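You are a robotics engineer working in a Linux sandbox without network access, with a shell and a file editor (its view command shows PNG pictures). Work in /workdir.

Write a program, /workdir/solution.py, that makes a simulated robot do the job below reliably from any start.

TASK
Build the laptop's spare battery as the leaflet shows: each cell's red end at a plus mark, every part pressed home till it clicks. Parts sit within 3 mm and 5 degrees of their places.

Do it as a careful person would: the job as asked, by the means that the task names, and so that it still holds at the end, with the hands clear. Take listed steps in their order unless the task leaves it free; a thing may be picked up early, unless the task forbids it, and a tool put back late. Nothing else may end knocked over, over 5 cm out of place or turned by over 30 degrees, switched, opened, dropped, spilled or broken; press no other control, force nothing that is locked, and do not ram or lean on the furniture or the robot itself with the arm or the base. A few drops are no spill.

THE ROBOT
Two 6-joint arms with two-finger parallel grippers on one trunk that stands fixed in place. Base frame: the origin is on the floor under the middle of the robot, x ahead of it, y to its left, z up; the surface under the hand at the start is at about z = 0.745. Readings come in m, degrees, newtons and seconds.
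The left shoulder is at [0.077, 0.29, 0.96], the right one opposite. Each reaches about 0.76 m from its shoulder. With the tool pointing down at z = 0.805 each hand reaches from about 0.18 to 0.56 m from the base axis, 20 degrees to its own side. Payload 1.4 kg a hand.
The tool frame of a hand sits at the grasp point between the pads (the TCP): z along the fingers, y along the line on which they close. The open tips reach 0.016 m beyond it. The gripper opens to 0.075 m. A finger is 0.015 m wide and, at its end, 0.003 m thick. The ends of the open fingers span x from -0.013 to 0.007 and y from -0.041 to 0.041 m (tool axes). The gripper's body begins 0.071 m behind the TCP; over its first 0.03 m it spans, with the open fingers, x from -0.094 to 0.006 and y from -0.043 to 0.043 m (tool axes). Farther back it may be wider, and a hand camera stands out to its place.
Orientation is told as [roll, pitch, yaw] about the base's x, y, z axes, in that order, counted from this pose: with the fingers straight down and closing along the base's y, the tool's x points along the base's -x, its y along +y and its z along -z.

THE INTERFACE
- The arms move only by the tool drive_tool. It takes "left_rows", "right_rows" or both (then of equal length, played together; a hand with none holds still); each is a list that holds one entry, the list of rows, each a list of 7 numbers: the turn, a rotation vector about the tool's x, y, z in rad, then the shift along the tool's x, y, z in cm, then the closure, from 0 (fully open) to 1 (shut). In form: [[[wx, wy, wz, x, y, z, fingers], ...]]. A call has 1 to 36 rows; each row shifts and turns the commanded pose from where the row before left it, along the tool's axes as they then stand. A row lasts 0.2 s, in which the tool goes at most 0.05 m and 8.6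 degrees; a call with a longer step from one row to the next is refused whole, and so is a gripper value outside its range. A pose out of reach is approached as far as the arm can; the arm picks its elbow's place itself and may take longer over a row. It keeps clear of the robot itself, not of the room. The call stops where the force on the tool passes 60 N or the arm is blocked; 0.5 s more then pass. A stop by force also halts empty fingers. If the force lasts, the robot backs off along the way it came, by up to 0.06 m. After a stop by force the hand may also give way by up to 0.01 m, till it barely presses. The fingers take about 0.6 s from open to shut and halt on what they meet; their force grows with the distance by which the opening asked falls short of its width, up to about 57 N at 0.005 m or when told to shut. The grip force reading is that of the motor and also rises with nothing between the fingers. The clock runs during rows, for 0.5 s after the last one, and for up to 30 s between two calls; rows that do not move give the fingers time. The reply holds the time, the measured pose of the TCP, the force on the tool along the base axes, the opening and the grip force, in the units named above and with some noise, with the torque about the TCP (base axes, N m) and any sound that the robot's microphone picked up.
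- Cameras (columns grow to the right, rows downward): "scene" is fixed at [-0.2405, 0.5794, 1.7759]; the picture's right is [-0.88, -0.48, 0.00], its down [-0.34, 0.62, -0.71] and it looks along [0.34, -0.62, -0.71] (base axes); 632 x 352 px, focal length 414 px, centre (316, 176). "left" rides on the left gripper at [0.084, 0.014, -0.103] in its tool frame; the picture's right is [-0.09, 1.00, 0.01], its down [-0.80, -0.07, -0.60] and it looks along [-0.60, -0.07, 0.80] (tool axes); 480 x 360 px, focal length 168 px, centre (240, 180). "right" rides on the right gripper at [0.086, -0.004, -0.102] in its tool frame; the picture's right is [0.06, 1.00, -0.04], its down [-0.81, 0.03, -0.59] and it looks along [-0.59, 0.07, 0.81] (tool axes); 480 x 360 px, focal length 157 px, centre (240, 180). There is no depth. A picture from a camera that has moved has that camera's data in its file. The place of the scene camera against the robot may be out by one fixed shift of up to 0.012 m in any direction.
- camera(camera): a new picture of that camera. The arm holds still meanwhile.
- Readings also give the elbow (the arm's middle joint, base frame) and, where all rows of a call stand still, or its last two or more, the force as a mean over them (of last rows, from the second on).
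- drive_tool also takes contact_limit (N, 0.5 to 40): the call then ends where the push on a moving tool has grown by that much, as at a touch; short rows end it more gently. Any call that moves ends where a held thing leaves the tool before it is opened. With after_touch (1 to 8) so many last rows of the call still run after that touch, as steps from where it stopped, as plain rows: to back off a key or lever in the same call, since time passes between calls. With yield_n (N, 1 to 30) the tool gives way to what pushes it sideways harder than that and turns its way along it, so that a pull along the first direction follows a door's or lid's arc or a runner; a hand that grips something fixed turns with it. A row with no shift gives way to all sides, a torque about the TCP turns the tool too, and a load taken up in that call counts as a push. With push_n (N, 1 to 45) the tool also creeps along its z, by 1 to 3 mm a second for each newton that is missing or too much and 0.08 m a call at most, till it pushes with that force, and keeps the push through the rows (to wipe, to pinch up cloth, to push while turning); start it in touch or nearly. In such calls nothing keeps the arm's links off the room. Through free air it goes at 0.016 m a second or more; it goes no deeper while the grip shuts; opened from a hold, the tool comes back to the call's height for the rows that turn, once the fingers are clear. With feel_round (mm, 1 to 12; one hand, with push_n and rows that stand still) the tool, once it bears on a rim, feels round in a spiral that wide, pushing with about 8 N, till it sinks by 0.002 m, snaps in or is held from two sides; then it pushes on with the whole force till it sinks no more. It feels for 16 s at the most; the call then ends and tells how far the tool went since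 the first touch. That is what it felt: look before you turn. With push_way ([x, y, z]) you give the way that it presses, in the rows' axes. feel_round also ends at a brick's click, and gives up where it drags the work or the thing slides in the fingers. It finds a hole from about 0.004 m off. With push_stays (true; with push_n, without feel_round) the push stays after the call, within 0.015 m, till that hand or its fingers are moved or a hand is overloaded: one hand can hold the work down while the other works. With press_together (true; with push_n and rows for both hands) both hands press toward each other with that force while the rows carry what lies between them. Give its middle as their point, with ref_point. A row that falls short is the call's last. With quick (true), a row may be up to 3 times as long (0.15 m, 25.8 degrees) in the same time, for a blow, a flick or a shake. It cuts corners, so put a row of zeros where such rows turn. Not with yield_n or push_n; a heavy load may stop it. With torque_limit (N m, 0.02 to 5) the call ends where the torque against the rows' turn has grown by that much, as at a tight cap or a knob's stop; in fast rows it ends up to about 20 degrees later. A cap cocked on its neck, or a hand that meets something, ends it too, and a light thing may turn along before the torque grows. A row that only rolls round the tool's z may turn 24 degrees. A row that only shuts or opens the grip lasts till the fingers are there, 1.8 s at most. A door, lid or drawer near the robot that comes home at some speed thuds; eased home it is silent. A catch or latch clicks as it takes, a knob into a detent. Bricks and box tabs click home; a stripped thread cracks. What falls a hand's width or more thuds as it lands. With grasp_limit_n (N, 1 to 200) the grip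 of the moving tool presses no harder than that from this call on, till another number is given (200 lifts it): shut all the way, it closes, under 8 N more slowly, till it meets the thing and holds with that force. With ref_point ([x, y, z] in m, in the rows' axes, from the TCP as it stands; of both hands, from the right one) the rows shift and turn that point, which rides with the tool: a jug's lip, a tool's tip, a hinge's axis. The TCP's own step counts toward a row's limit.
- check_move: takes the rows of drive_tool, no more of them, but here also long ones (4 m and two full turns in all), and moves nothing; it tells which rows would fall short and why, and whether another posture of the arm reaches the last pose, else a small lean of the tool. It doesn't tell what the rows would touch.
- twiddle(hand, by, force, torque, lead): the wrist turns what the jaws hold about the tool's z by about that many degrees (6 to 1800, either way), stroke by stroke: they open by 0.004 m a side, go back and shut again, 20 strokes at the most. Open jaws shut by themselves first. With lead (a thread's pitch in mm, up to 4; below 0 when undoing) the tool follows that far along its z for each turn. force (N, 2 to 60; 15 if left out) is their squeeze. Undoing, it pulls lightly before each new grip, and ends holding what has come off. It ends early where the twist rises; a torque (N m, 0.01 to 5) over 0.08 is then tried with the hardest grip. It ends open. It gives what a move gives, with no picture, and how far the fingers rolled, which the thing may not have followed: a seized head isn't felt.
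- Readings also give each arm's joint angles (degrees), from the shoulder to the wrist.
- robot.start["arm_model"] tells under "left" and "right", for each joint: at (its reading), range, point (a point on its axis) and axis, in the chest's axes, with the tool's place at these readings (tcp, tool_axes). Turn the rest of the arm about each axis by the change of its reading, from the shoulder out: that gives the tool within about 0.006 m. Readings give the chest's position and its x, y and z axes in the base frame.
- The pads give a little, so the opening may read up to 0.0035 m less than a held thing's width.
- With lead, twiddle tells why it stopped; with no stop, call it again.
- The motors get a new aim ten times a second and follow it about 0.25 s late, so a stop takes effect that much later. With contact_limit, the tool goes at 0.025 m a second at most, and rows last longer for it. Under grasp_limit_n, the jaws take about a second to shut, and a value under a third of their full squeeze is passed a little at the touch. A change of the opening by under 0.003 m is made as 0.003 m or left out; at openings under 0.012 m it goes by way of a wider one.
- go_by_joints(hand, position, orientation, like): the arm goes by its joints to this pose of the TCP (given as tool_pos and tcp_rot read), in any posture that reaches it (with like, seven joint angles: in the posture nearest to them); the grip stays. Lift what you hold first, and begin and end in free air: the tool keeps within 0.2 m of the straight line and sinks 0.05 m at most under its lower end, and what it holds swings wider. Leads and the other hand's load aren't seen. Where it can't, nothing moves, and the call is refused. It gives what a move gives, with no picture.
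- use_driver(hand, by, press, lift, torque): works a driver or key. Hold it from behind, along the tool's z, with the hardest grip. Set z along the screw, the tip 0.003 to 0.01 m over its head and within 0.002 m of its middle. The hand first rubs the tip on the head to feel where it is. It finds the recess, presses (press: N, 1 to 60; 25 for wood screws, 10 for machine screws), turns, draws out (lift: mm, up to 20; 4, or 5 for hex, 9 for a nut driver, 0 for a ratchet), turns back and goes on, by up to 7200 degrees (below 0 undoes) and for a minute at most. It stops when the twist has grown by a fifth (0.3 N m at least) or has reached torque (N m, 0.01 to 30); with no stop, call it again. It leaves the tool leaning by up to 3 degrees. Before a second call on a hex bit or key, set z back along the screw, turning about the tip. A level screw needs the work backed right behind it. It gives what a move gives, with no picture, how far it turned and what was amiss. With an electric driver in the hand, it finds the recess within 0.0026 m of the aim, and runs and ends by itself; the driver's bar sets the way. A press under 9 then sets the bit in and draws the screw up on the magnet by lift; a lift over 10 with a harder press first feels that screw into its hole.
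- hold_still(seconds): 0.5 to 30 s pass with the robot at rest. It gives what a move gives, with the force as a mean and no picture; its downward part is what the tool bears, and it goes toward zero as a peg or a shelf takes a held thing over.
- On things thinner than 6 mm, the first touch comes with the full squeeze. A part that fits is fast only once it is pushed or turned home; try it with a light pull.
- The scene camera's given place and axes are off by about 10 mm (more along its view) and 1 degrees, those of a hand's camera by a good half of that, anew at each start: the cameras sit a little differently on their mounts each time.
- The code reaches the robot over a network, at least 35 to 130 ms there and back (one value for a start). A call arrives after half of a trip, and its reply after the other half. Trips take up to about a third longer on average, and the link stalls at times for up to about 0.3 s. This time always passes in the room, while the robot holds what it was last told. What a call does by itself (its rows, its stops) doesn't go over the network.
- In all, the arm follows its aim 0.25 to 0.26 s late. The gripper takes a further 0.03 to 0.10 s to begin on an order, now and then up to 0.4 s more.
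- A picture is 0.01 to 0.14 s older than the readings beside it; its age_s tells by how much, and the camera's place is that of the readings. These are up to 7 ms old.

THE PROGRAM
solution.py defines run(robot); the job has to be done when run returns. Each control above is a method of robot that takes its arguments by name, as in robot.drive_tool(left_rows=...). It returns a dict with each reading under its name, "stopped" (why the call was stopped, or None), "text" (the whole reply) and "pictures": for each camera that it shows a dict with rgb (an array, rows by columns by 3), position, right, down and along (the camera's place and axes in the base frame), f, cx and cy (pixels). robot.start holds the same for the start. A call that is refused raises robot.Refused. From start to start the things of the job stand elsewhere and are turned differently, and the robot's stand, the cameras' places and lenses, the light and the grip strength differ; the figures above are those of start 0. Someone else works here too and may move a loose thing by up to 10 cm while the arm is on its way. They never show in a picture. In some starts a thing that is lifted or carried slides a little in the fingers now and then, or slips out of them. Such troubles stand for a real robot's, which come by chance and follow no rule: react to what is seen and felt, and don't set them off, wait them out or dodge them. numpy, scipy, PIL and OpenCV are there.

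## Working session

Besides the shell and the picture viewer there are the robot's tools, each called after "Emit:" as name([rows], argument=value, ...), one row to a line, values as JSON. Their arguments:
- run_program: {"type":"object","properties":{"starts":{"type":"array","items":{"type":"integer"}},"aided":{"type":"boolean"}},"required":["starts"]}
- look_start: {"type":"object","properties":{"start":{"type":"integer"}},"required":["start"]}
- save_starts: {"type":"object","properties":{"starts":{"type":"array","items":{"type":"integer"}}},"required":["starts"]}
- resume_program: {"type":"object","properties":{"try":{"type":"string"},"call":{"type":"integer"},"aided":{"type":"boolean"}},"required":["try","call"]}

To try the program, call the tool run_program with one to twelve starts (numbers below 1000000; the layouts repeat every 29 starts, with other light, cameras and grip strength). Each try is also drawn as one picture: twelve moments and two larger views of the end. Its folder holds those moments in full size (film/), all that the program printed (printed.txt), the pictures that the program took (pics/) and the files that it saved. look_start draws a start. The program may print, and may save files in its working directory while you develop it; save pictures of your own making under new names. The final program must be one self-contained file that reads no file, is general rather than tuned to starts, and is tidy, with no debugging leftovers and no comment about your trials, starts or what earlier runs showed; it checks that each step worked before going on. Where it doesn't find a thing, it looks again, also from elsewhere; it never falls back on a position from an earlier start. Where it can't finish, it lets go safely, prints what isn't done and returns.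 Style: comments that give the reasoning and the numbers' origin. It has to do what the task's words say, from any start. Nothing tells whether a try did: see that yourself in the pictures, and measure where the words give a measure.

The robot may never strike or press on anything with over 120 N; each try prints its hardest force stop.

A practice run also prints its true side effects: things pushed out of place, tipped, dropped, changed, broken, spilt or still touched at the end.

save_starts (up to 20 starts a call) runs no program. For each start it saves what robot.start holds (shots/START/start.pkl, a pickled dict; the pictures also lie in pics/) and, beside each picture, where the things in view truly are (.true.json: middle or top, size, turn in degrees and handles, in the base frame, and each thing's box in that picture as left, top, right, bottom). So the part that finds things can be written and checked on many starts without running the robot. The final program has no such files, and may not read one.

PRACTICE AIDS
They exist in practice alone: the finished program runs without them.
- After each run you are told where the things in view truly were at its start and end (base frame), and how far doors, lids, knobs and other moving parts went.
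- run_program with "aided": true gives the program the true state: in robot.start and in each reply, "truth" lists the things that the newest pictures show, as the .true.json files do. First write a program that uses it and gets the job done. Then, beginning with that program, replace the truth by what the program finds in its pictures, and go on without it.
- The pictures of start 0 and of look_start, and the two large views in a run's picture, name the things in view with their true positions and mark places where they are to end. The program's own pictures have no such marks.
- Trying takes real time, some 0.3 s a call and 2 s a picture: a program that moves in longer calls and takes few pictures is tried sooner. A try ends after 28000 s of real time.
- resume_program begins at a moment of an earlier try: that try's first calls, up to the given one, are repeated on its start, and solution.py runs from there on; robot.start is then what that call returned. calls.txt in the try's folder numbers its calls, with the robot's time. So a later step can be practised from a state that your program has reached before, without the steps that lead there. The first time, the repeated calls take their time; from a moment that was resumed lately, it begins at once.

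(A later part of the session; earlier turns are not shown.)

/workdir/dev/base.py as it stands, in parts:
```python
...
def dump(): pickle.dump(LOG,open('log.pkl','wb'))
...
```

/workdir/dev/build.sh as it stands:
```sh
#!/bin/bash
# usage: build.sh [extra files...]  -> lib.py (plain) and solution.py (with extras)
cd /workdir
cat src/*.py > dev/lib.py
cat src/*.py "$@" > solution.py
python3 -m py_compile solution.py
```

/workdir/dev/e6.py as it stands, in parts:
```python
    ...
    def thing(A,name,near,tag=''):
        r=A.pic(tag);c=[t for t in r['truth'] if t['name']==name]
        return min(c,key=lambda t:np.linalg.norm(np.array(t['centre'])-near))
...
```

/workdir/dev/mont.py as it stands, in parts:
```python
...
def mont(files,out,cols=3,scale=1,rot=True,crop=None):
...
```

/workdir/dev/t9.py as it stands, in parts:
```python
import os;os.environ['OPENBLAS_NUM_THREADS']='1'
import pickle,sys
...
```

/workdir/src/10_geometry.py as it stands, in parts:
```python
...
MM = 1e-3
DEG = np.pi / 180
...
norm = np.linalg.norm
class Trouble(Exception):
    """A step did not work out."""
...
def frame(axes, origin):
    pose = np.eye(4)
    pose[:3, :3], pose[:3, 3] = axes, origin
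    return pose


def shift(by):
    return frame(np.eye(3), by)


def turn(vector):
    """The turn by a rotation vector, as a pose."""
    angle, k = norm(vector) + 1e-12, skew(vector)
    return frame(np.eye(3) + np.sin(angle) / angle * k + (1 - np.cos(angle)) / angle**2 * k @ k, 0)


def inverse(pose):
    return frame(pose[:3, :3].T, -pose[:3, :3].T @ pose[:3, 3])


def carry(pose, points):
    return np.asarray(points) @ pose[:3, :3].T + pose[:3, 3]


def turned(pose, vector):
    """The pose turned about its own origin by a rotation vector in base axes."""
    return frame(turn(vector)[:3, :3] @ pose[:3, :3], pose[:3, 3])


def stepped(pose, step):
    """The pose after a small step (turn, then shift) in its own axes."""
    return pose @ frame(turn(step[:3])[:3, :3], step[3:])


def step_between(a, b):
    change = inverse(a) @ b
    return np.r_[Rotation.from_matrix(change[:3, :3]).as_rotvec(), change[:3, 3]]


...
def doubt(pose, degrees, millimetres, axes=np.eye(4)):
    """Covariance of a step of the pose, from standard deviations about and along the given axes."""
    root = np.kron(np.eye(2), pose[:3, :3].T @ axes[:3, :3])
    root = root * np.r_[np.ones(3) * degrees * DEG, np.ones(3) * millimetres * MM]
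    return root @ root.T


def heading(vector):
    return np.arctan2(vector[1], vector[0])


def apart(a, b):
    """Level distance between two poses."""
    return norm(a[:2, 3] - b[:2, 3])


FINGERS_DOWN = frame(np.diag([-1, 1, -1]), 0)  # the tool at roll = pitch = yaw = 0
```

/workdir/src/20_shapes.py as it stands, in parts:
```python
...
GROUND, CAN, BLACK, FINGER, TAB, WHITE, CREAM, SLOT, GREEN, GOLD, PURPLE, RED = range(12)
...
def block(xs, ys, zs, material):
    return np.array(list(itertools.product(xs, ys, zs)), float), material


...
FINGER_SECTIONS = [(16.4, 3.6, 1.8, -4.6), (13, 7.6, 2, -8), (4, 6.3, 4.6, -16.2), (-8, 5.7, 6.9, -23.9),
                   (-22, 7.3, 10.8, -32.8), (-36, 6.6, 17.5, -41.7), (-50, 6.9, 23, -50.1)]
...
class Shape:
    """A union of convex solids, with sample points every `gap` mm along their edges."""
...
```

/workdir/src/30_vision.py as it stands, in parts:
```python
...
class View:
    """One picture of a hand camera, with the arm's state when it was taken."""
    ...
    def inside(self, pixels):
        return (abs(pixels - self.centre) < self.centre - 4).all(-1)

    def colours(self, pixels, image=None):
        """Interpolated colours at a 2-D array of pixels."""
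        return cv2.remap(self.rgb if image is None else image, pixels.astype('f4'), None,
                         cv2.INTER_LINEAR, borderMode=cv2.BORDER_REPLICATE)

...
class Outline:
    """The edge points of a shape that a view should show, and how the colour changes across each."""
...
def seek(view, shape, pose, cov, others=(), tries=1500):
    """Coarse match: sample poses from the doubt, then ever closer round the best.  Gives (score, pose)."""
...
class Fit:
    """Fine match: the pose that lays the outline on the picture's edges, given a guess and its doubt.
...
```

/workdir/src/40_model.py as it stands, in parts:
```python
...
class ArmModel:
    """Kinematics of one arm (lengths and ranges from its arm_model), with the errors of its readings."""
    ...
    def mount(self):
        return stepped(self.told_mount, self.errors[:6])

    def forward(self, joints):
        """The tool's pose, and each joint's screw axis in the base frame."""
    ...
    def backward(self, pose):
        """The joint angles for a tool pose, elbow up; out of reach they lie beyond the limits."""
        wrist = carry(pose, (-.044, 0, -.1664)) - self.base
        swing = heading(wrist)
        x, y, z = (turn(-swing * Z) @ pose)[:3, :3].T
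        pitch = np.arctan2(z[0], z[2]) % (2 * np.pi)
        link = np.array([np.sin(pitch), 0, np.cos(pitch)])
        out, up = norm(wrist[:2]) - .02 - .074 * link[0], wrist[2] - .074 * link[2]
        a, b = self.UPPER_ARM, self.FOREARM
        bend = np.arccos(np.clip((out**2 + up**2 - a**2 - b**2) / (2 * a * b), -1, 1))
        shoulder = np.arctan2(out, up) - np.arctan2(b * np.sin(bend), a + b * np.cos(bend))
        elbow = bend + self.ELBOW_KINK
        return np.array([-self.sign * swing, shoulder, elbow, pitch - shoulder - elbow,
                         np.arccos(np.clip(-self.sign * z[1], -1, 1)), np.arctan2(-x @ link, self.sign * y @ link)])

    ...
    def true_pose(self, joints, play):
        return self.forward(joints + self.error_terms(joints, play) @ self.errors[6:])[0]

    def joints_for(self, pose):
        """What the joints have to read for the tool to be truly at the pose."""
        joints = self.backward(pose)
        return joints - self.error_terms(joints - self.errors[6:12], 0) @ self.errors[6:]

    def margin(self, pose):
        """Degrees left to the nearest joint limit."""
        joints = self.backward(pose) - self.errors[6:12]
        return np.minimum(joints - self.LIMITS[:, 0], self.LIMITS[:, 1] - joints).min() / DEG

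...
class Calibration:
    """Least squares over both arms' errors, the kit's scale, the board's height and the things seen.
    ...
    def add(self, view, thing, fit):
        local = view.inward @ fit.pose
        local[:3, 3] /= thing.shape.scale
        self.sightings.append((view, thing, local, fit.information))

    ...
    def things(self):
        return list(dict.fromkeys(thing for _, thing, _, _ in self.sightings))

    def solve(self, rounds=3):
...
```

```bash
cd /workdir && sed -i 's/np.arctan2(-x @ link, self.sign \* y @ link)/np.arctan2(x @ link, -self.sign * y @ link)/' src/40_model.py && cat > src/50_arm.py <<'E'
# ---------------------------------------------------------------- moving an arm

OPEN = .075


def hand_points(opening):
    """Points in tool axes that outline the fingers, the gripper's body and the camera."""
    fingers = [(x, side * (opening / MM / 2 + y), z - 2.8) for z, near, thick, far in FINGER_SECTIONS
               for x, y in ((near, 0), (near, thick), ((near + far) / 2, thick / 2), (far, 0)) for side in (1, -1)]
    body = block((-94, 6), (-45, 45), (-71,), FINGER)[0]
    camera = block((60, 115), (-35, 35), (-125, -85), FINGER)[0]
    return np.vstack([fingers, body, camera]) * MM


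class Arm:
    """Drives one arm to true poses.  Rows add up on the commanded pose, so that is tracked here."""

    def __init__(self, robot, side):
        self.robot, self.side, self.sign = robot, side, 1 if side == 'left' else -1
        self.command = self.read_pose(robot.start)
        self.model = ArmModel(self.sign, inverse(self.command) @ self.told_camera(robot.start['pictures'][side]))
        self.joints, self.play, self.closure = self.model.backward(self.command), 0., 0.
        self.clicks, self.held = 0, None
        self.read(robot.start)

    def read_pose(self, reply):
        axes = Rotation.from_euler('xyz', reply[self.side + '_tcp_rot'], degrees=True).as_matrix()
        return frame(axes, reply[self.side + '_tool_pos']) @ FINGERS_DOWN

    @staticmethod
    def told_camera(picture):
        axes = Rotation.from_matrix(np.c_[picture['right'], picture['down'], picture['along']])
        return frame(axes.as_matrix(), picture['position'])

    def follow(self, reading):
        joints = self.model.backward(reading)
        self.play = np.clip(self.play + (joints[0] - self.joints[0]) / (.12 * DEG), -1, 1)
        self.reading, self.joints = reading, joints

    def read(self, reply):
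        self.follow(self.read_pose(reply))
        self.opening = reply[self.side + '_grip_width']
        self.force = np.array(reply[self.side + '_contact_force'])
        self.clicks += 'click' in reply['text']

    @property
    def pose(self):
        return self.model.true_pose(self.joints, self.play)

    def look(self):
        picture = self.robot.camera(camera=self.side)['pictures'][self.side]
        self.follow(self.told_camera(picture) @ inverse(self.model.told_mount))
        return View(self, picture)

    def drive(self, commands, **options):
        """Play commanded poses, one to a row.  Gives the reason if the robot stopped early."""
        for first in range(0, len(commands), 36):
            poses = [self.command, *commands[first:first + 36]]
            rows = [[*(step_between(a, b) * (1, 1, 1, 100, 100, 100)).tolist(), self.closure]
                    for a, b in zip(poses, poses[1:])]
            reply = self.robot.drive_tool(**{self.side + '_rows': [rows]}, **options)
            self.read(reply)
            self.command = poses[-1]
            stopped = reply['stopped'] or ('out of reach' if 'short by' in reply['text'] else None)
            if stopped or 'push_n' in options:
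                kept_axes = np.allclose(poses[0][:3, :3], poses[-1][:3, :3], atol=.01)
                self.command = frame((poses[-1] if kept_axes else self.reading)[:3, :3], self.reading[:3, 3])
                return stopped
        return None

    def run(self, command, pace, rest=0, **options):
        """Take the command along a straight line, `pace` metres to a row."""
        step = step_between(self.command, command)
        count = int(max(norm(step[:3]) / (8 * DEG), norm(step[3:]) / pace)) + 1
        shares = np.minimum(1, np.arange(1, count + rest + 1) / count)
        return self.drive([stepped(self.command, step * share) for share in shares], **options)

    def line(self, goal, pace=.015, **options):
        return self.run(self.model.forward(self.model.joints_for(goal))[0], pace, **options)

    def nudge(self, by, twist=np.zeros(3), pace=.004, **options):
        """Shift and turn from the present command, in base axes."""
        return self.run(shift(by) @ turned(self.command, twist), pace, **options)

    def steer(self, goal, gain=.8, **options):
        """One closed-loop step: the joints' friction leaves the tool millimetres off its command."""
        pose = self.pose
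        twist, by = step_between(pose, goal).reshape(2, 3) @ pose[:3, :3].T
        return self.nudge(by * (gain, gain, 1), twist * gain, **options)

    def descend(self, goal, heights):
        """Come down on the goal in steps; going one way, the joints stay on one side of their friction."""
        for height in heights:
            self.steer(shift(Z * height * MM) @ goal)

    def swing(self, goal):
        """Go through free air by the joints, which can't run into their limits, without sagging."""
        start, end = self.model.backward(self.command), self.model.joints_for(goal)
        shares = np.linspace(0, 1, 40)
        path = [self.model.forward(start + (end - start) * share)[0] for share in shares]
        steps = np.array([step_between(a, b) for a, b in zip(path, path[1:])])
        rows = len(steps) * max(norm(steps[:, :3], axis=1).max() / (7.5 * DEG), norm(steps[:, 3:], axis=1).max() / .035)
        speeds = np.r_[.3, .7, np.ones(int(rows)), .7, .3, 0]
        commands = []
        for share in np.cumsum(speeds) / speeds.sum():
            commands.append(self.model.forward(start + (end - start) * share)[0])
            commands[-1][2, 3] = path[0][2, 3] + (path[-1][2, 3] - path[0][2, 3]) * share
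        return self.drive(commands)

    def set_opening(self, opening, **options):
        closure = float(np.clip(1 - opening / OPEN, 0, 1))
        if closure != self.closure:
            self.closure = closure
            self.drive([self.command] * 4, **options)


E
cat > src/60_find.py <<'E'
# ---------------------------------------------------------------- finding things

SOLIDS = {'shell': shell_solids, 'cell': cell_solids, 'guard board': guard_solids,
          'connector': connector_solids, 'lid': lid_solids}


class Thing:
    """A part of the kit, with its believed pose and the doubt about that."""

    def __init__(self, kind, scale, pose):
        self.kind, self.pose, self.cov = kind, pose, doubt(pose, (1, 1, 3), 3)
        self.reshape(SOLIDS[kind](), scale)

    def reshape(self, solids, scale):
        self.shape = Shape(solids, scale, gap=2. if self.kind in ('shell', 'lid') else 1.)


def features(view):
    """Per pixel: log green, log red, how purple, red and green it is, and 1 where no finger hides it."""
    logs = np.log(view.rgb + 8)
    red, green, blue = (logs - .5 * np.median(logs[::4, ::4], (0, 1))).transpose(2, 0, 1)  # halves the colour cast
    hues = [np.minimum(red, blue) - green - .08, red - np.maximum(green, blue) - .4, green - np.maximum(red, blue)]
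    free = np.ones(view.rgb.shape[:2], 'f4')
    for _, corners, _ in view.fingers.solids:
        cv2.fillConvexPoly(free, cv2.convexHull(view.pixels(carry(view.tool, corners)).astype('i4')), 0)
    free[int(view.pixels(carry(view.tool, -.04 * Z))[1]):] = 0
    free = cv2.erode(free, np.ones((7, 7)))
    return np.dstack([green, red, *np.clip(np.array(hues) * [[[5]], [[3]], [[2]]], 0, 1), free]).astype('f4') * free[..., None]


LIGHT, WARM, PURPLISH, REDDISH, GREENISH = range(5)


def shell_likeness(mean):
    body = mean(LIGHT, (-120, 120), (-22, 22))
    sides = np.minimum(mean(LIGHT, (-120, 120), (30, 46)), mean(LIGHT, (-120, 120), (-46, -30)))
    ends = np.fmin(mean(LIGHT, (132, 150), (-22, 22)), mean(LIGHT, (-150, -132), (-22, 22)))
    return .7 * sides + .3 * ends - body + mean(REDDISH, (-120, 120), (-22, 22))


def lid_likeness(mean):
    label, plain = mean(WARM, (-84, 24), (-16, 16)), mean(WARM, (32, 96), (-24, 24))
    rims = np.fmax(mean(WARM, (-84, 24), (20, 26)), mean(WARM, (-84, 24), (-26, -20)))
    sides = np.fmin(mean(LIGHT, (32, 120), (38, 50)), mean(LIGHT, (32, 120), (-50, -38)))
    dark = np.fmax(np.maximum(plain, rims), mean(WARM, (-122, -92), (-24, 24)))
    return label - dark + .5 * (sides - mean(LIGHT, (32, 96), (-24, 24)))


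def cell_likeness(mean):
    body = np.minimum(mean(PURPLISH, (-30, -5), (-7, 7)), mean(PURPLISH, (-5, 20), (-7, 7)))
    beside = mean(PURPLISH, (-30, 20), (12, 16)) + mean(PURPLISH, (-30, 20), (-16, -12))
    return body * (.4 + .6 * mean(REDDISH, (24, 32), (-6, 6))) - .15 * beside


def spot_likeness(feature, half):
    def likeness(mean):
        near, far = (-half, half), [(half + 8, half + 18), (-half - 18, -half - 8)]
        around = [mean(feature, *box) for side in far for box in ((near, side), (side, near))]
        return mean(feature, near, near) - np.sort(around, 0)[2]
    return likeness


# For each kind: its likeness in a top view, the least that counts, mm to a pixel, the headings
# tried, and the height over the board (mm) at which its look is sharpest.
LOOKS = {'shell': (shell_likeness, .15, 4, range(-120, -59, 4), 9),
         'lid': (lid_likeness, .3, 3, range(0, 360, 5), 18),
         'cell': (cell_likeness, .4, 2.5, range(0, 360, 10), 10),
         'guard board': (spot_likeness(GREENISH, 14), .03, 2, (0,), 2),
         'connector': (spot_likeness(WARM, 8), .1, 2, (0,), 10)}


def sweep(view, kind, board, scale):
    """Likely places of a kind of thing in a top view of the picture, the best first, as level poses."""
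    likeness, least, pixel, headings, height = LOOKS[kind]
    image, found = features(view), []
    line = np.arange(-.36, .36, pixel * MM * scale, dtype='f4')
    grid = np.dstack([*np.meshgrid(line, line), np.zeros((len(line),) * 2, 'f4')])
    ahead = view.camera[:3, 3] + .15 * view.camera[:3, 2]
    for angle in headings:
        plane = shift([*ahead[:2], board + height * MM * scale]) @ turn(angle * DEG * Z)
        pixels = view.pixels(carry(plane, grid))
        top = np.dstack([view.colours(pixels, half) for half in np.split(image, 2, 2)]) * view.inside(pixels)[..., None]

        def mean(feature, xs, ys):
            """The feature's mean over a rectangle (mm) laid at each spot; NaN if it's mostly unseen."""
            size = [max(1, round((b - a) / pixel)) | 1 for a, b in (xs, ys)]
            total, seen = cv2.blur(top[..., feature], size), cv2.blur(top[..., 5], size)
            return np.roll(total / np.where(seen > .5, seen, np.nan), [-round(sum(s) / 2 / pixel) for s in (ys, xs)], (0, 1))

        score = np.nan_to_num(likeness(mean))
        for spot in np.argwhere((score > least) & (score == cv2.dilate(score, np.ones((7, 7))))):
            found.append((score[tuple(spot)], plane @ shift(grid[tuple(spot)])))
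    places = []
    for _, pose in sorted(found, key=lambda item: -item[0])[:400]:
        if all(apart(pose, other) > (.05 if kind in ('shell', 'lid') else .016) for other in places):
            places.append(pose)
    return places


E
cat > src/70_job.py <<'E'
# ---------------------------------------------------------------- the job

class Job:
    def __init__(self, robot):
        self.arms = Arm(robot, 'left'), Arm(robot, 'right')
        self.calibration = Calibration([arm.model for arm in self.arms])
        self.things, self.shell = [], None

    @property
    def board(self):
        return self.calibration.board

    @property
    def scale(self):
        return self.calibration.scale

    def others(self, thing):
        return [(other.shape, other.pose) for other in self.things if other is not thing]

    def possible(self, arm, pose, clear):
        """Whether the arm reaches the pose, `clear` metres over the board, and clear of trunk and leaflet."""
        points = carry(pose, hand_points(OPEN))
        return arm.model.margin(pose) > 3 and points[:, 2].min() > self.board + clear and points[:, 0].min() > .15

    def viewpoint(self, arm, target, distance, yaw, lean=(0, 0)):
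        """A tool pose that has the target in the free upper half of the picture, as near to the wish as may be."""
        outward = heading(target - arm.model.base)
        changes = itertools.product(range(-20, 50, 5), range(-180, 180, 10))
        for pitch, spin in sorted(changes, key=lambda c: abs(c[0]) + .6 * abs(c[1])):
            pose = (turn(pitch * DEG * carry(turn(outward * Z), -Y)) @ turn((yaw + spin * DEG) * Z)
                    @ turn(np.r_[lean, 0] * DEG) @ FINGERS_DOWN)
            pose[:3, 3] = target - carry(pose, arm.model.mount[:3, 3] + distance * np.array([-.28, 0, .96]))
            if self.possible(arm, pose, .03):
                return pose
        raise Trouble('no place to look from')

    def park(self, arm):
        arm.swing(shift([.3, .44 * arm.sign, 1.]) @ FINGERS_DOWN)

    def spot_shell(self, view):
        shell, fits = Thing('shell', self.scale, np.eye(4)), []
        for place in sweep(view, 'shell', self.board, self.scale)[:3]:
            for half_turns in (0, 1):
                guess = place @ shift(-7 * MM * Z) @ turn(np.pi * half_turns * Z)
                fits.append(self.match(view, shell, guess, doubt(guess, 3, (6, 6, 12))))
        best = max(fits, key=lambda fit: fit.share, default=None)
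        print('shell', np.round([f.share for f in fits], 2))
        if best and best.share > .5:
            shell.pose, self.shell = best.pose, shell
            self.things.append(shell)

    def match(self, view, thing, guess, cov):
        others = self.others(thing)
        return Fit(view, thing.shape, guess, cov, others, seek(view, thing.shape, guess, cov, others)[1])

    def sight(self, view, thing, cov):
        fit = self.match(view, thing, thing.pose, cov)
        print(round(fit.share, 2), end=' ')
        if fit.share > .5:
            self.calibration.add(view, thing, fit)
            self.calibration.solve(2)

    def measure_fingers(self, views):
        """The fingers stay put in the picture, so the brighter values of many views show them on a clean ground."""
        view = View(views[0].arm, {'rgb': np.percentile([v.rgb for v in views], 75, axis=0), 'f': views[0].focal,
                                   'cx': views[0].centre[0] + .5, 'cy': views[0].centre[1] + .5})
        shape, view.fingers = view.fingers, Shape([block((0, 2), (0, 2), (-300, -302), FINGER)])
        cov = doubt(view.tool, .4, (3, 3, 6), view.camera)
        fit = Fit(view, shape, view.tool, cov, first=seek(view, shape, view.tool, cov, tries=4000)[1])
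        print('fingers', round(fit.share, 2), (step_between(view.tool, fit.pose)[3:] / MM).round(1))

    def survey(self):
        for arm in self.arms:
            self.park(arm)
        for arm in self.arms:
            views = []
            for x, y in ((.32, .3), (.5, .3), (.46, 0)):
                arm.swing(self.viewpoint(arm, np.array([x, y * arm.sign, self.board]), .28, 0))
                views.append(arm.look())
            if not self.shell:
                self.spot_shell(views[-1])
            self.sight(views[-1], self.shell, doubt(self.shell.pose, 3, 16))
            for yaw, distance, *lean in ((60, .2, 0, -15), (100, .2, 15, 0), (70, .18, -15, -20), (20, .18, 20, 15),
                                         (-20, .21, -20, -25), (-50, .165, 0, 0), (-95, .19, 15, 10), (-55, .19, 0, -30)):
                target = self.shell.pose[:3, 3]
                yaw = heading(target - arm.model.base) + arm.sign * yaw * DEG
                arm.swing(self.viewpoint(arm, target, distance, yaw, np.multiply(lean, (arm.sign, 1))))
                views.append(arm.look())
                self.sight(views[-1], self.shell, doubt(self.shell.pose, 2, 6))
            self.measure_fingers(views)
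            for x, y, yaw in ((.5, .2, -50), (.5, .36, 40), (.28, .38, 60), (.28, .2, -60)):
                arm.swing(self.viewpoint(arm, np.array([x, y * arm.sign, self.board]), .22, yaw * DEG * arm.sign))
                views.append(arm.look())
            self.park(arm)
            print(arm.side, (arm.model.errors / np.r_[[DEG] * 3, [MM] * 3, [DEG] * 9]).round(2), self.scale)


def run(robot):
    Job(robot).survey()
E
cat > dev/wrap.py <<'E'


# ======== development wrapper
import pickle, time, traceback, builtins
np.set_printoptions(suppress=True, linewidth=200)
_LOG = []
_show = builtins.print
def print(*a, **k): _show(*a, **k, file=open('log.txt', 'a'))
class _Proxy:
    def __init__(s, r): s.r = r; s.start = r.start; s.Refused = r.Refused; s.n = 0; s.last = r.start; _LOG.append(('start', {}, r.start))
    def __getattr__(s, name):
        def call(**k):
            r = getattr(s.r, name)(**k); s.n += 1; _LOG.append((name, k, r)); s.last = r
            ex = [l for l in r['text'].split('\n') if l and not l.startswith(('left_', 'right_', 'time', 'chest', 'stops so far')) and 'allow a turn' not in l]
            if ex and name != 'camera': print('   [%d]' % s.n, ex)
            return r
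        return call
_look = Arm.look
def _look2(s):
    v = _look(s); v.n = s.robot.n; _LOG.append(('view', dict(n=v.n, side=s.side, joints=v.joints, play=v.play, opening=s.opening, errors=s.model.errors.copy()), None)); return v
Arm.look = _look2
_fit = Fit.__init__
def _fit2(s, view, shape, guess, cov, others=(), *a, **k):
    _fit(s, view, shape, guess, cov, others, *a, **k)
    _LOG.append(('fit', dict(n=getattr(view, 'n', -1), size=(shape.high - shape.low) / shape.scale, scale=shape.scale, guess=guess, cov=cov, pose=s.pose, share=s.share, camera=view.camera, tool=view.tool, others=[((o.high - o.low) / o.scale, p) for o, p in others]), None))
Fit.__init__ = _fit2
_run = globals().get('experiment', run)
def run(robot):
    global ROBOT
    t = time.process_time(); ROBOT = _Proxy(robot)
    try: _run(ROBOT)
    except Exception: print(traceback.format_exc()); _show(traceback.format_exc()[-400:])
    finally: pickle.dump(_LOG, open('log.pkl', 'wb')); print('cpu', round(time.process_time() - t))
E
dev/build.sh dev/wrap.py; df -h /workdir | tail -1
```

```text
/dev/vda        252G  1.9G   80G   3% /
```

Emit:
run_program(starts=[0,6], aided=true)

```text
start 0: the program ran to its end; ended at 0 s after 1 calls; force stops 0; side effects: none; picture: runs/008_start0/film.png
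truly, at the start (base frame, m): battery cell middle [0.326, 0.294, 0.765], turned 86.0 degrees; battery cell middle [0.411, 0.298, 0.765], turned 105.0 degrees; battery cell middle [0.522, 0.273, 0.765], turned -19.0 degrees; battery cell middle [0.319, 0.205, 0.765], turned 86.0 degrees; battery cell middle [0.403, 0.188, 0.765], turned -115.0 degrees; battery cell middle [0.489, 0.172, 0.765], turned 0.0 degrees; guard board middle [0.375, -0.304, 0.764], turned 49.0 degrees; battery connector middle [0.265, -0.253, 0.763], turned 106.0 degrees; battery lid middle [0.447, -0.357, 0.765], turned -84.0 degrees; battery shell middle [0.414, -0.024, 0.769], turned -94.0 degrees; teal battery work board middle [0.375, -0.024, 0.753], turned -94.0 degrees; battery leaflet middle [0.715, -0.085, 0.878], turned -85.0 degrees
truly, at the end (base frame, m): battery cell middle [0.326, 0.294, 0.765], turned 86.0 degrees; battery cell middle [0.411, 0.298, 0.765], turned 105.0 degrees; battery cell middle [0.522, 0.273, 0.765], turned -19.0 degrees; battery cell middle [0.319, 0.205, 0.765], turned 86.0 degrees; battery cell middle [0.403, 0.188, 0.765], turned -115.0 degrees; battery cell middle [0.489, 0.172, 0.765], turned 0.0 degrees; guard board middle [0.375, -0.304, 0.764], turned 49.0 degrees; battery connector middle [0.265, -0.253, 0.763], turned 106.0 degrees; battery lid middle [0.447, -0.357, 0.765], turned -84.0 degrees; battery shell middle [0.414, -0.024, 0.769], turned -94.0 degrees; teal battery work board middle [0.375, -0.024, 0.753], turned -94.0 degrees; battery leaflet middle [0.715, -0.085, 0.878], turned -85.0 degrees
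rows': [rows]}, **options)
  File "solution.py", line 871, in call
    r = getattr(s.r, name)(**k); s.n += 1; _LOG.append((name, k, r)); s.last = r
           ~~~~~~~~~~~~^^
Refused: row 1 steps farther than a row can; nothing moved

start 6: the program ran to its end; ended at 0 s after 1 calls; force stops 0; side effects: none; picture: runs/008_start6/film.png
truly, at the start (base frame, m): battery cell middle [0.25, 0.338, 0.771], turned 51.0 degrees; battery cell middle [0.328, 0.275, 0.771], turned 89.0 degrees; battery cell middle [0.415, 0.346, 0.771], turned 171.0 degrees; battery cell middle [0.267, 0.187, 0.771], turned -91.0 degrees; battery cell middle [0.327, 0.201, 0.771], turned 88.0 degrees; battery cell middle [0.424, 0.151, 0.771], turned -92.0 degrees; guard board middle [0.249, -0.358, 0.769], turned 147.0 degrees; battery connector middle [0.217, -0.32, 0.769], turned 111.0 degrees; battery lid middle [0.385, -0.273, 0.771], turned -41.0 degrees; teal battery work board middle [0.338, -0.037, 0.759], turned -91.0 degrees; battery shell middle [0.377, -0.037, 0.77], turned -91.0 degrees; battery leaflet middle [0.678, -0.056, 0.884], turned -95.0 degrees
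truly, at the end (base frame, m): battery cell middle [0.25, 0.338, 0.771], turned 51.0 degrees; battery cell middle [0.328, 0.275, 0.771], turned 89.0 degrees; battery cell middle [0.415, 0.346, 0.771], turned 171.0 degrees; battery cell middle [0.267, 0.187, 0.771], turned -91.0 degrees; battery cell middle [0.327, 0.201, 0.771], turned 88.0 degrees; battery cell middle [0.424, 0.151, 0.771], turned -92.0 degrees; guard board middle [0.249, -0.358, 0.769], turned 147.0 degrees; battery connector middle [0.217, -0.32, 0.769], turned 111.0 degrees; battery lid middle [0.385, -0.273, 0.771], turned -41.0 degrees; teal battery work board middle [0.338, -0.037, 0.759], turned -91.0 degrees; battery shell middle [0.377, -0.037, 0.77], turned -91.0 degrees; battery leaflet middle [0.678, -0.056, 0.884], turned -95.0 degrees
rows': [rows]}, **options)
  File "solution.py", line 871, in call
    r = getattr(s.r, name)(**k); s.n += 1; _LOG.append((name, k, r)); s.last = r
           ~~~~~~~~~~~~^^
Refused: row 1 steps farther than a row can; nothing moved
```

```bash
cd /workdir && tail -n 30 runs/008*/log.txt
```

```text
==> runs/008_start0/log.txt <==
Traceback (most recent call last):
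  File "solution.py", line 889, in run
    try: _run(ROBOT)
         ~~~~^^^^^^^
  File "solution.py", line 858, in run
    Job(robot).survey()
    ~~~~~~~~~~~~~~~~~^^
  File "solution.py", line 833, in survey
    self.park(arm)
    ~~~~~~~~~^^^^^
  File "solution.py", line 797, in park
    arm.swing(shift([.3, .44 * arm.sign, 1.]) @ FINGERS_DOWN)
    ~~~~~~~~~^^^^^^^^^^^^^^^^^^^^^^^^^^^^^^^^^^^^^^^^^^^^^^^^
  File "solution.py", line 652, in swing
    return self.drive(commands)
           ~~~~~~~~~~^^^^^^^^^^
  File "solution.py", line 605, in drive
    reply = self.robot.drive_tool(**{self.side + '_rows': [rows]}, **options)
  File "solution.py", line 871, in call
    r = getattr(s.r, name)(**k); s.n += 1; _LOG.append((name, k, r)); s.last = r
Refused: row 1 steps farther than a row can; nothing moved

cpu 0

==> runs/008_start6/log.txt <==
Traceback (most recent call last):
  File "solution.py", line 889, in run
    try: _run(ROBOT)
         ~~~~^^^^^^^
  File "solution.py", line 858, in run
    Job(robot).survey()
    ~~~~~~~~~~~~~~~~~^^
  File "solution.py", line 833, in survey
    self.park(arm)
    ~~~~~~~~~^^^^^
  File "solution.py", line 797, in park
    arm.swing(shift([.3, .44 * arm.sign, 1.]) @ FINGERS_DOWN)
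    ~~~~~~~~~^^^^^^^^^^^^^^^^^^^^^^^^^^^^^^^^^^^^^^^^^^^^^^^^
  File "solution.py", line 652, in swing
    return self.drive(commands)
           ~~~~~~~~~~^^^^^^^^^^
  File "solution.py", line 605, in drive
    reply = self.robot.drive_tool(**{self.side + '_rows': [rows]}, **options)
  File "solution.py", line 871, in call
    r = getattr(s.r, name)(**k); s.n += 1; _LOG.append((name, k, r)); s.last = r
Refused: row 1 steps farther than a row can; nothing moved

cpu 0
```

```bash
cd /workdir && wc -l src/* && python3 - <<'E'
from dev.lib import *
from dev import kin
for side,s in(('left',1),('right',-1)):
    m=ArmModel(s,np.eye(4))
    for q6 in (10,100):
        q=np.radians([30,15,83,81,80,q6]);T=m.forward(q)[0];print(m.backward(T)/DEG,abs(T-frame(*kin.fk(side,q)[::-1])).max())
E
```

```text
   96 src/10_geometry.py
  111 src/20_shapes.py
  192 src/30_vision.py
  145 src/40_model.py
  116 src/50_arm.py
   99 src/60_find.py
   99 src/70_job.py
  858 total
[  30.   15.   83.   81.   80. -170.] 1.5661916208387083e-12
[ 30.  15.  83.  81.  80. -80.] 1.747602063062459e-12
[  30.   15.   83.   81.   80. -170.] 1.5661916208387083e-12
[ 30.  15.  83.  81.  80. -80.] 1.747602063062459e-12
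```

```bash
cd /workdir && grep -n "@ link" src/40_model.py dev/lib.py | grep arctan
```

```text
src/40_model.py:48:                         np.arccos(np.clip(-self.sign * z[1], -1, 1)), np.arctan2(x @ link, -self.sign * y @ link)])
dev/lib.py:447:                         np.arccos(np.clip(-self.sign * z[1], -1, 1)), np.arctan2(x @ link, -self.sign * y @ link)])
```

```bash
cd /workdir && sed -i 's/np.arctan2(x @ link, -self.sign \* y @ link)/np.arctan2(-x @ link, self.sign * y @ link)/' src/40_model.py && dev/build.sh dev/wrap.py && python3 - <<'E'
from dev.lib import *
for s in (1,-1):
    m=ArmModel(s,np.eye(4))
    q=np.radians([30,15,83,71,70,100]);T=m.forward(q)[0];print(m.backward(T)/DEG)
E
```

```text
[ 30.  15.  83.  71.  70. 100.]
[ 30.  15.  83.  71.  70. 100.]
```

Emit:
run_program(starts=[6], aided=true)

```text
start 6: the program ran to its end; ended at 24 s after 11 calls; force stops 0; side effects: none; picture: runs/009_start6/film.png
truly, at the start (base frame, m): battery cell middle [0.25, 0.338, 0.771], turned 51.0 degrees; battery cell middle [0.328, 0.275, 0.771], turned 89.0 degrees; battery cell middle [0.415, 0.346, 0.771], turned 171.0 degrees; battery cell middle [0.267, 0.187, 0.771], turned -91.0 degrees; battery cell middle [0.327, 0.201, 0.771], turned 88.0 degrees; battery cell middle [0.424, 0.151, 0.771], turned -92.0 degrees; guard board middle [0.249, -0.358, 0.769], turned 147.0 degrees; battery connector middle [0.217, -0.32, 0.769], turned 111.0 degrees; battery lid middle [0.385, -0.273, 0.771], turned -41.0 degrees; teal battery work board middle [0.338, -0.037, 0.759], turned -91.0 degrees; battery shell middle [0.377, -0.037, 0.77], turned -91.0 degrees; battery leaflet middle [0.678, -0.056, 0.884], turned -95.0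 degrees
truly, at the end (base frame, m): battery cell middle [0.25, 0.338, 0.771], turned 51.0 degrees; battery cell middle [0.328, 0.275, 0.771], turned 89.0 degrees; battery cell middle [0.415, 0.346, 0.771], turned 171.0 degrees; battery cell middle [0.267, 0.187, 0.771], turned -91.0 degrees; battery cell middle [0.327, 0.201, 0.771], turned 88.0 degrees; battery cell middle [0.424, 0.151, 0.771], turned -92.0 degrees; guard board middle [0.249, -0.358, 0.769], turned 147.0 degrees; battery connector middle [0.217, -0.32, 0.769], turned 111.0 degrees; battery lid middle [0.385, -0.273, 0.771], turned -41.0 degrees; battery shell middle [0.377, -0.037, 0.77], turned -91.0 degrees; teal battery work board middle [0.338, -0.037, 0.759], turned -91.0 degrees; battery leaflet middle [0.678, -0.056, 0.884], turned -95.0 degrees
rows': [rows]}, **options)
  File "solution.py", line 871, in call
    r = getattr(s.r, name)(**k); s.n += 1; _LOG.append((name, k, r)); s.last = r
           ~~~~~~~~~~~~^^
Refused: row 1 steps farther than a row can; nothing moved
```

```bash
cd /workdir && tail -n 30 runs/009*/log.txt
```

```text
shell [0.99 0.6  0.48 0.63 0.47 0.42]
0.99 0.14 Traceback (most recent call last):
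  File "solution.py", line 889, in run
    try: _run(ROBOT)
         ~~~~^^^^^^^
  File "solution.py", line 858, in run
    Job(robot).survey()
    ~~~~~~~~~~~~~~~~~^^
  File "solution.py", line 846, in survey
    arm.swing(self.viewpoint(arm, target, distance, yaw, np.multiply(lean, (arm.sign, 1))))
    ~~~~~~~~~^^^^^^^^^^^^^^^^^^^^^^^^^^^^^^^^^^^^^^^^^^^^^^^^^^^^^^^^^^^^^^^^^^^^^^^^^^^^^^
  File "solution.py", line 652, in swing
    return self.drive(commands)
           ~~~~~~~~~~^^^^^^^^^^
  File "solution.py", line 605, in drive
    reply = self.robot.drive_tool(**{self.side + '_rows': [rows]}, **options)
  File "solution.py", line 871, in call
    r = getattr(s.r, name)(**k); s.n += 1; _LOG.append((name, k, r)); s.last = r
           ~~~~~~~~~~~~^^
Refused: row 1 steps farther than a row can; nothing moved

cpu 1
```

```bash
cd /workdir && cat > dev/show.py <<'E'
"""python3 -m dev.show RUN  n1,n2..|all [zoom] [crop]  -> v/a.png overlays of the last fits on each picture"""
import os;os.environ['OPENBLAS_NUM_THREADS']='1'
import sys,pickle,glob,types
from dev.lib import *
from dev.mont import mont
np.set_printoptions(suppress=True,linewidth=200,precision=2)
def load(run): return pickle.load(open(sorted(glob.glob(f'runs/{run}/log.pkl'))[-1],'rb'))
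_K={k:(lambda s:s.high-s.low)(Shape(f())) for k,f in SOLIDS.items()}
def kind_of(size):
    k=min(_K,key=lambda k:norm(_K[k]-size));return k if norm(_K[k]-size)<.004 else None
def calls(L): return [e for e in L if e[0] not in('view','fit')]
class Fake:
    def __init__(s,start): s.start=start
def views(L,job=None):
    job=job or Job(Fake(L[0][2]));C=calls(L);out={}
    for e in L:
        if e[0]=='view':
            d=e[1];arm=job.arms[d['side']=='right'];arm.joints,arm.play,arm.opening=d['joints'],d['play'],d['opening'];arm.model.errors=d['errors'].copy()
            v=View(arm,C[d['n']][2]['pictures'][d['side']]);v.n=d['n'];v.truth=C[d['n']][2].get('truth');out[v.n]=v
    return job,out
def overlay(v,items,k=2,box=None):
    x0,y0,x1,y1=box or (0,0,480,270)
    im=cv2.resize(np.clip(v.rgb,0,255).astype('u1')[y0:y1,x0:x1],None,fx=k,fy=k,interpolation=cv2.INTER_CUBIC)
    for j,(sh,pose) in enumerate(items):
        o=Outline(v,sh,pose,items[:j]+items[j+1:])
        for x,y in (o.pixels-(x0,y0)+.5)*k-.5: cv2.circle(im,(int(round(x)),int(round(y))),0 if k<5 else 1,[(0,255,255),(255,255,0),(0,255,0)][j%3],-1)
    cv2.putText(im,str(getattr(v,'n','')),(3,16),0,.6,(255,255,255),2)
    return im
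if __name__=='__main__':
    L=load(sys.argv[1]);job,V=views(L);k=float(sys.argv[3]) if len(sys.argv)>3 else 1
    ns=list(V) if sys.argv[2]=='all' else [n for n in V if any(int(a.split('-')[0])<=n<=int(a.split('-')[-1]) for a in sys.argv[2].split(','))]
    ims=[]
    for n in ns:
        v=V[n];it={}
        for e in L:
            if e[0]=='fit' and e[1]['n']==n and kind_of(e[1]['size']) and not os.environ.get('RAW'):
                d=e[1];kd=kind_of(d['size']);p=v.camera@inverse(d['camera'])@d['pose']
                if kd not in it or d['share']>=it[kd][2]-.03: it[kd]=(Shape(SOLIDS[kd](),d['scale']),p,d['share'])
        box=tuple(map(int,sys.argv[4].split(','))) if len(sys.argv)>4 else None
        ims.append(overlay(v,[a[:2] for a in it.values()],k,box))
    mont(ims,'v/a.png',max(1,min(len(ims),1950//ims[0].shape[1])),1,rot=False)
E
python3 -m dev.show 009_start6 all 1.3; python3 - <<'E'
from dev.show import *
L=load('009_start6')
for e in L:
    if e[0]=='drive_tool': print(e[2]['left_tool_pos'],e[2]['left_tcp_rot'],e[2]['left_joint angles'])
    if e[0]=='view': print(e[1]['errors']/DEG)
E
```

```text
[0.3425, 0.3931, 1.0006] [0.2, 0.1, 89.5] [-25.8, 9.5, 0.0, 89.6, 81.1, 90.0, 63.7]
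[0.3425, 0.393, 1.0006] [0.2, 0.1, 89.5] [-25.8, 9.5, 0.0, 89.6, 81.1, 90.0, 63.7]
[0.3675, 0.2532, 0.9257] [0.4, 0.4, 89.8] [0.3, 9.3, 0.0, 107.0, 64.0, 89.6, 90.1]
[ 0.   0.   0.   0.   0.   0.   0.   0.   0.   0.   0.   0.   6.   7.  -0.1]
[0.4883, 0.2979, 0.9255] [-1.0, -5.3, 10.0] [-0.7, 42.0, 0.0, 58.8, 73.7, 89.9, 9.3]
[ 0.   0.   0.   0.   0.   0.   0.   0.   0.   0.   0.   0.   6.   7.  -0.1]
[0.4402, 0.0165, 0.9244] [-6.2, -8.2, 0.5] [33.6, 48.1, 0.0, 48.7, 73.0, 89.4, 33.7]
[ 0.   0.   0.   0.   0.   0.   0.   0.   0.   0.   0.   0.   6.   7.  -0.1]
[0.4653, -0.0018, 0.8626] [0.7, 12.8, -154.7] [45.2, 48.3, 0.0, 66.1, 60.6, 101.9, -110.1]
[-0.04  0.03  0.04 -0.    0.01 -0.05 -0.   -0.07 -0.04 -0.02  2.19 -0.4   6.    7.02 -0.1 ]
```

View /workdir/v/a.png

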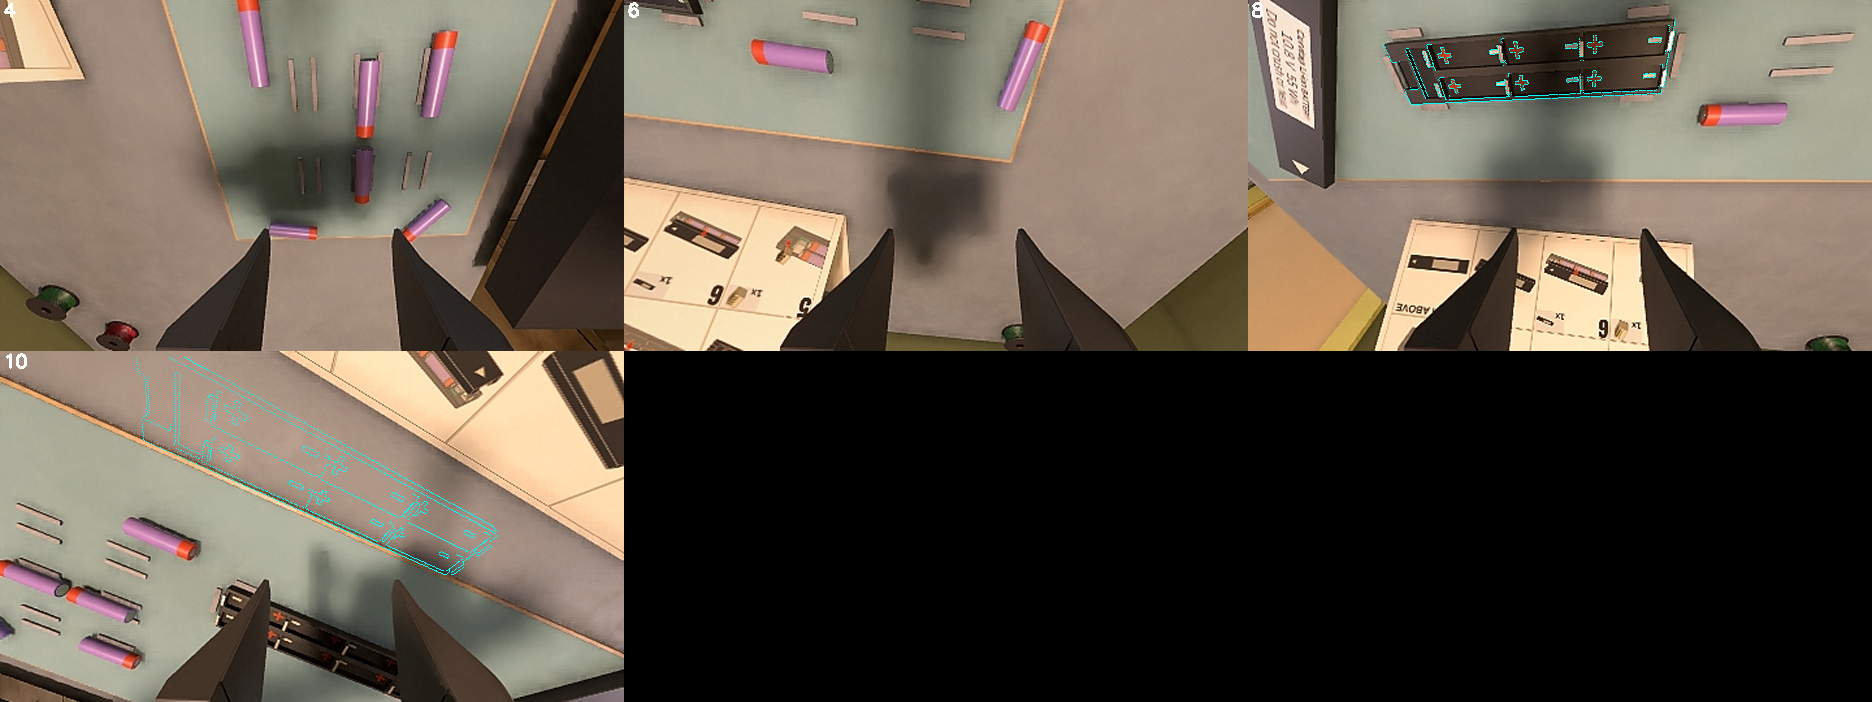

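```bash
cd /workdir && python3 - <<'E'
from dev.show import *
L=load('009_start6');job=Job(Fake(L[0][2]));a=job.arms[0];m=a.model
g=shift([.3,.44,1.])@FINGERS_DOWN
print(m.backward(g)/DEG,m.joints_for(g)/DEG,m.backward(a.command)/DEG, L[0][2]['left_joint angles'],L[0][2]['left_tcp_rot'])
print(np.array(L[1][1]['left_rows'][0]))
for q6 in range(-110,120,20):
    q=np.radians([30,15,83,82,90,q6]);print(q6,m.backward(m.forward(q)[0])[5]/DEG,end='; ')
E
```

```text
[-26.24   9.86  89.28  80.86  90.    63.76] [-26.24   9.86  89.28  80.88  89.94  63.76] [22.92  2.39 93.88 83.83 89.74 22.92] [22.9, 2.3, 0.0, 93.9, 83.8, 89.8, 22.9] [-0.2, 0.2, 0.0]
[[ 0.   -0.   -0.03 -0.27  0.3   0.03  0.  ]
 [ 0.   -0.   -0.08 -0.65  0.71  0.08  0.  ]
 [ 0.   -0.   -0.11 -0.98  1.    0.11  0.  ]
 [ 0.   -0.   -0.11 -1.06  0.96  0.11  0.  ]
 [ 0.   -0.   -0.11 -1.14  0.92  0.11  0.  ]
 [ 0.   -0.   -0.11 -1.22  0.87  0.11  0.  ]
 [ 0.   -0.   -0.11 -1.3   0.83  0.11  0.  ]
 [ 0.   -0.   -0.11 -1.37  0.77  0.11  0.  ]
 [ 0.   -0.   -0.11 -1.44  0.71  0.11  0.  ]
 [ 0.   -0.   -0.11 -1.51  0.65  0.11  0.  ]
 [ 0.   -0.   -0.11 -1.58  0.59  0.11  0.  ]
 [ 0.   -0.   -0.11 -1.65  0.52  0.11  0.  ]
 [ 0.   -0.   -0.11 -1.71  0.44  0.11  0.  ]
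 [ 0.   -0.   -0.11 -1.76  0.37  0.11  0.  ]
 [ 0.   -0.   -0.08 -1.27  0.19  0.08  0.  ]
 [ 0.   -0.   -0.03 -0.55  0.05  0.03  0.  ]
 [ 0.    0.    0.    0.    0.    0.    0.  ]]
-110 -109.9994874153623; -90 -89.99948741535503; -70 -69.99948741535492; -50 -49.99948741535972; -30 -29.99948741536591; -10 -9.999487415370062; 10 10.00051258462874; 30 30.000512584624573; 50 50.00051258461835; 70 70.00051258461355; 90 90.00051258461366; 110 110.00051258462092; 
```

```bash
cd /workdir && python3 - <<'E'
s=open('src/40_model.py').read()
s=s.replace("""        link = np.array([np.sin(pitch), 0, np.cos(pitch)])
        out, up = norm(wrist[:2]) - .02 - .074 * link[0], wrist[2] - .074 * link[2]
""","""        fifth = np.array([np.cos(pitch), 0, -np.sin(pitch)])  # the axis of joint 5
        out, up = norm(wrist[:2]) - .02 - .074 * np.sin(pitch), wrist[2] - .074 * np.cos(pitch)
""").replace("np.arctan2(-x @ link, self.sign * y @ link)","np.arctan2(self.sign * y @ fifth, x @ fifth)")
open('src/40_model.py','w').write(s)
E
dev/build.sh dev/wrap.py && python3 - <<'E'
from dev.lib import *
for s in (1,-1):
    m=ArmModel(s,np.eye(4))
    for q5 in(70,90,110): q=np.radians([30,15,83,71,q5,100]);T=m.forward(q)[0];print(m.backward(T)/DEG)
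E
```

```text
[ 30.  15.  83.  71.  70. 100.]
[ 30.  15.  83.  71.  90. 100.]
[ 30.  15.  83.  71. 110. 100.]
[ 30.  15.  83.  71.  70. 100.]
[ 30.  15.  83.  71.  90. 100.]
[ 30.  15.  83.  71. 110. 100.]
```

Emit:
run_program(starts=[6], aided=true)

```text
start 6: the program ran to its end; ended at 112 s after 64 calls; force stops 0; side effects: none; picture: runs/010_start6/film.png
truly, at the start (base frame, m): battery cell middle [0.25, 0.338, 0.771], turned 51.0 degrees; battery cell middle [0.328, 0.275, 0.771], turned 89.0 degrees; battery cell middle [0.415, 0.346, 0.771], turned 171.0 degrees; battery cell middle [0.267, 0.187, 0.771], turned -91.0 degrees; battery cell middle [0.327, 0.201, 0.771], turned 88.0 degrees; battery cell middle [0.424, 0.151, 0.771], turned -92.0 degrees; guard board middle [0.249, -0.358, 0.769], turned 147.0 degrees; battery connector middle [0.217, -0.32, 0.769], turned 111.0 degrees; battery lid middle [0.385, -0.273, 0.771], turned -41.0 degrees; teal battery work board middle [0.338, -0.037, 0.759], turned -91.0 degrees; battery shell middle [0.377, -0.037, 0.77], turned -91.0 degrees; battery leaflet middle [0.678, -0.056, 0.884], turned -95.0 degrees
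truly, at the end (base frame, m): battery cell middle [0.25, 0.338, 0.771], turned 51.0 degrees; battery cell middle [0.328, 0.275, 0.771], turned 89.0 degrees; battery cell middle [0.415, 0.346, 0.771], turned 171.0 degrees; battery cell middle [0.267, 0.187, 0.771], turned -91.0 degrees; battery cell middle [0.327, 0.201, 0.771], turned 88.0 degrees; battery cell middle [0.424, 0.151, 0.771], turned -92.0 degrees; guard board middle [0.249, -0.358, 0.769], turned 147.0 degrees; battery connector middle [0.217, -0.32, 0.769], turned 111.0 degrees; battery lid middle [0.385, -0.273, 0.771], turned -41.0 degrees
```

```bash
cd /workdir && tail -n 30 runs/010*/log.txt; python3 -m dev.show 010_start6 all 0.8
```

```text
shell [0.99 0.6  0.41 0.45 0.5  0.62]
0.99 0.9 0.93 0.88 0.94 0.85 0.88 0.95 0.88 fingers 0.72 [0.1 0.5 1.5]
left [-0.53 -0.13  0.15 -3.14 -2.46 -6.45  0.    0.37  0.22 -0.17  1.27 -1.67  7.85  6.59 -0.13] 0.9443653539384982
0.85 0.73 0.72 0.75 0.85 0.75 0.74 0.82 0.72 fingers 0.69 [ 0.1  0.2 -0.7]
right [ 0.29 -0.32 -0.21 -2.93  2.6  -4.06  0.43  0.91 -0.14 -0.44 -0.08 -2.81 10.91  8.13 -0.14] 0.9439371272708446
cpu 4
```

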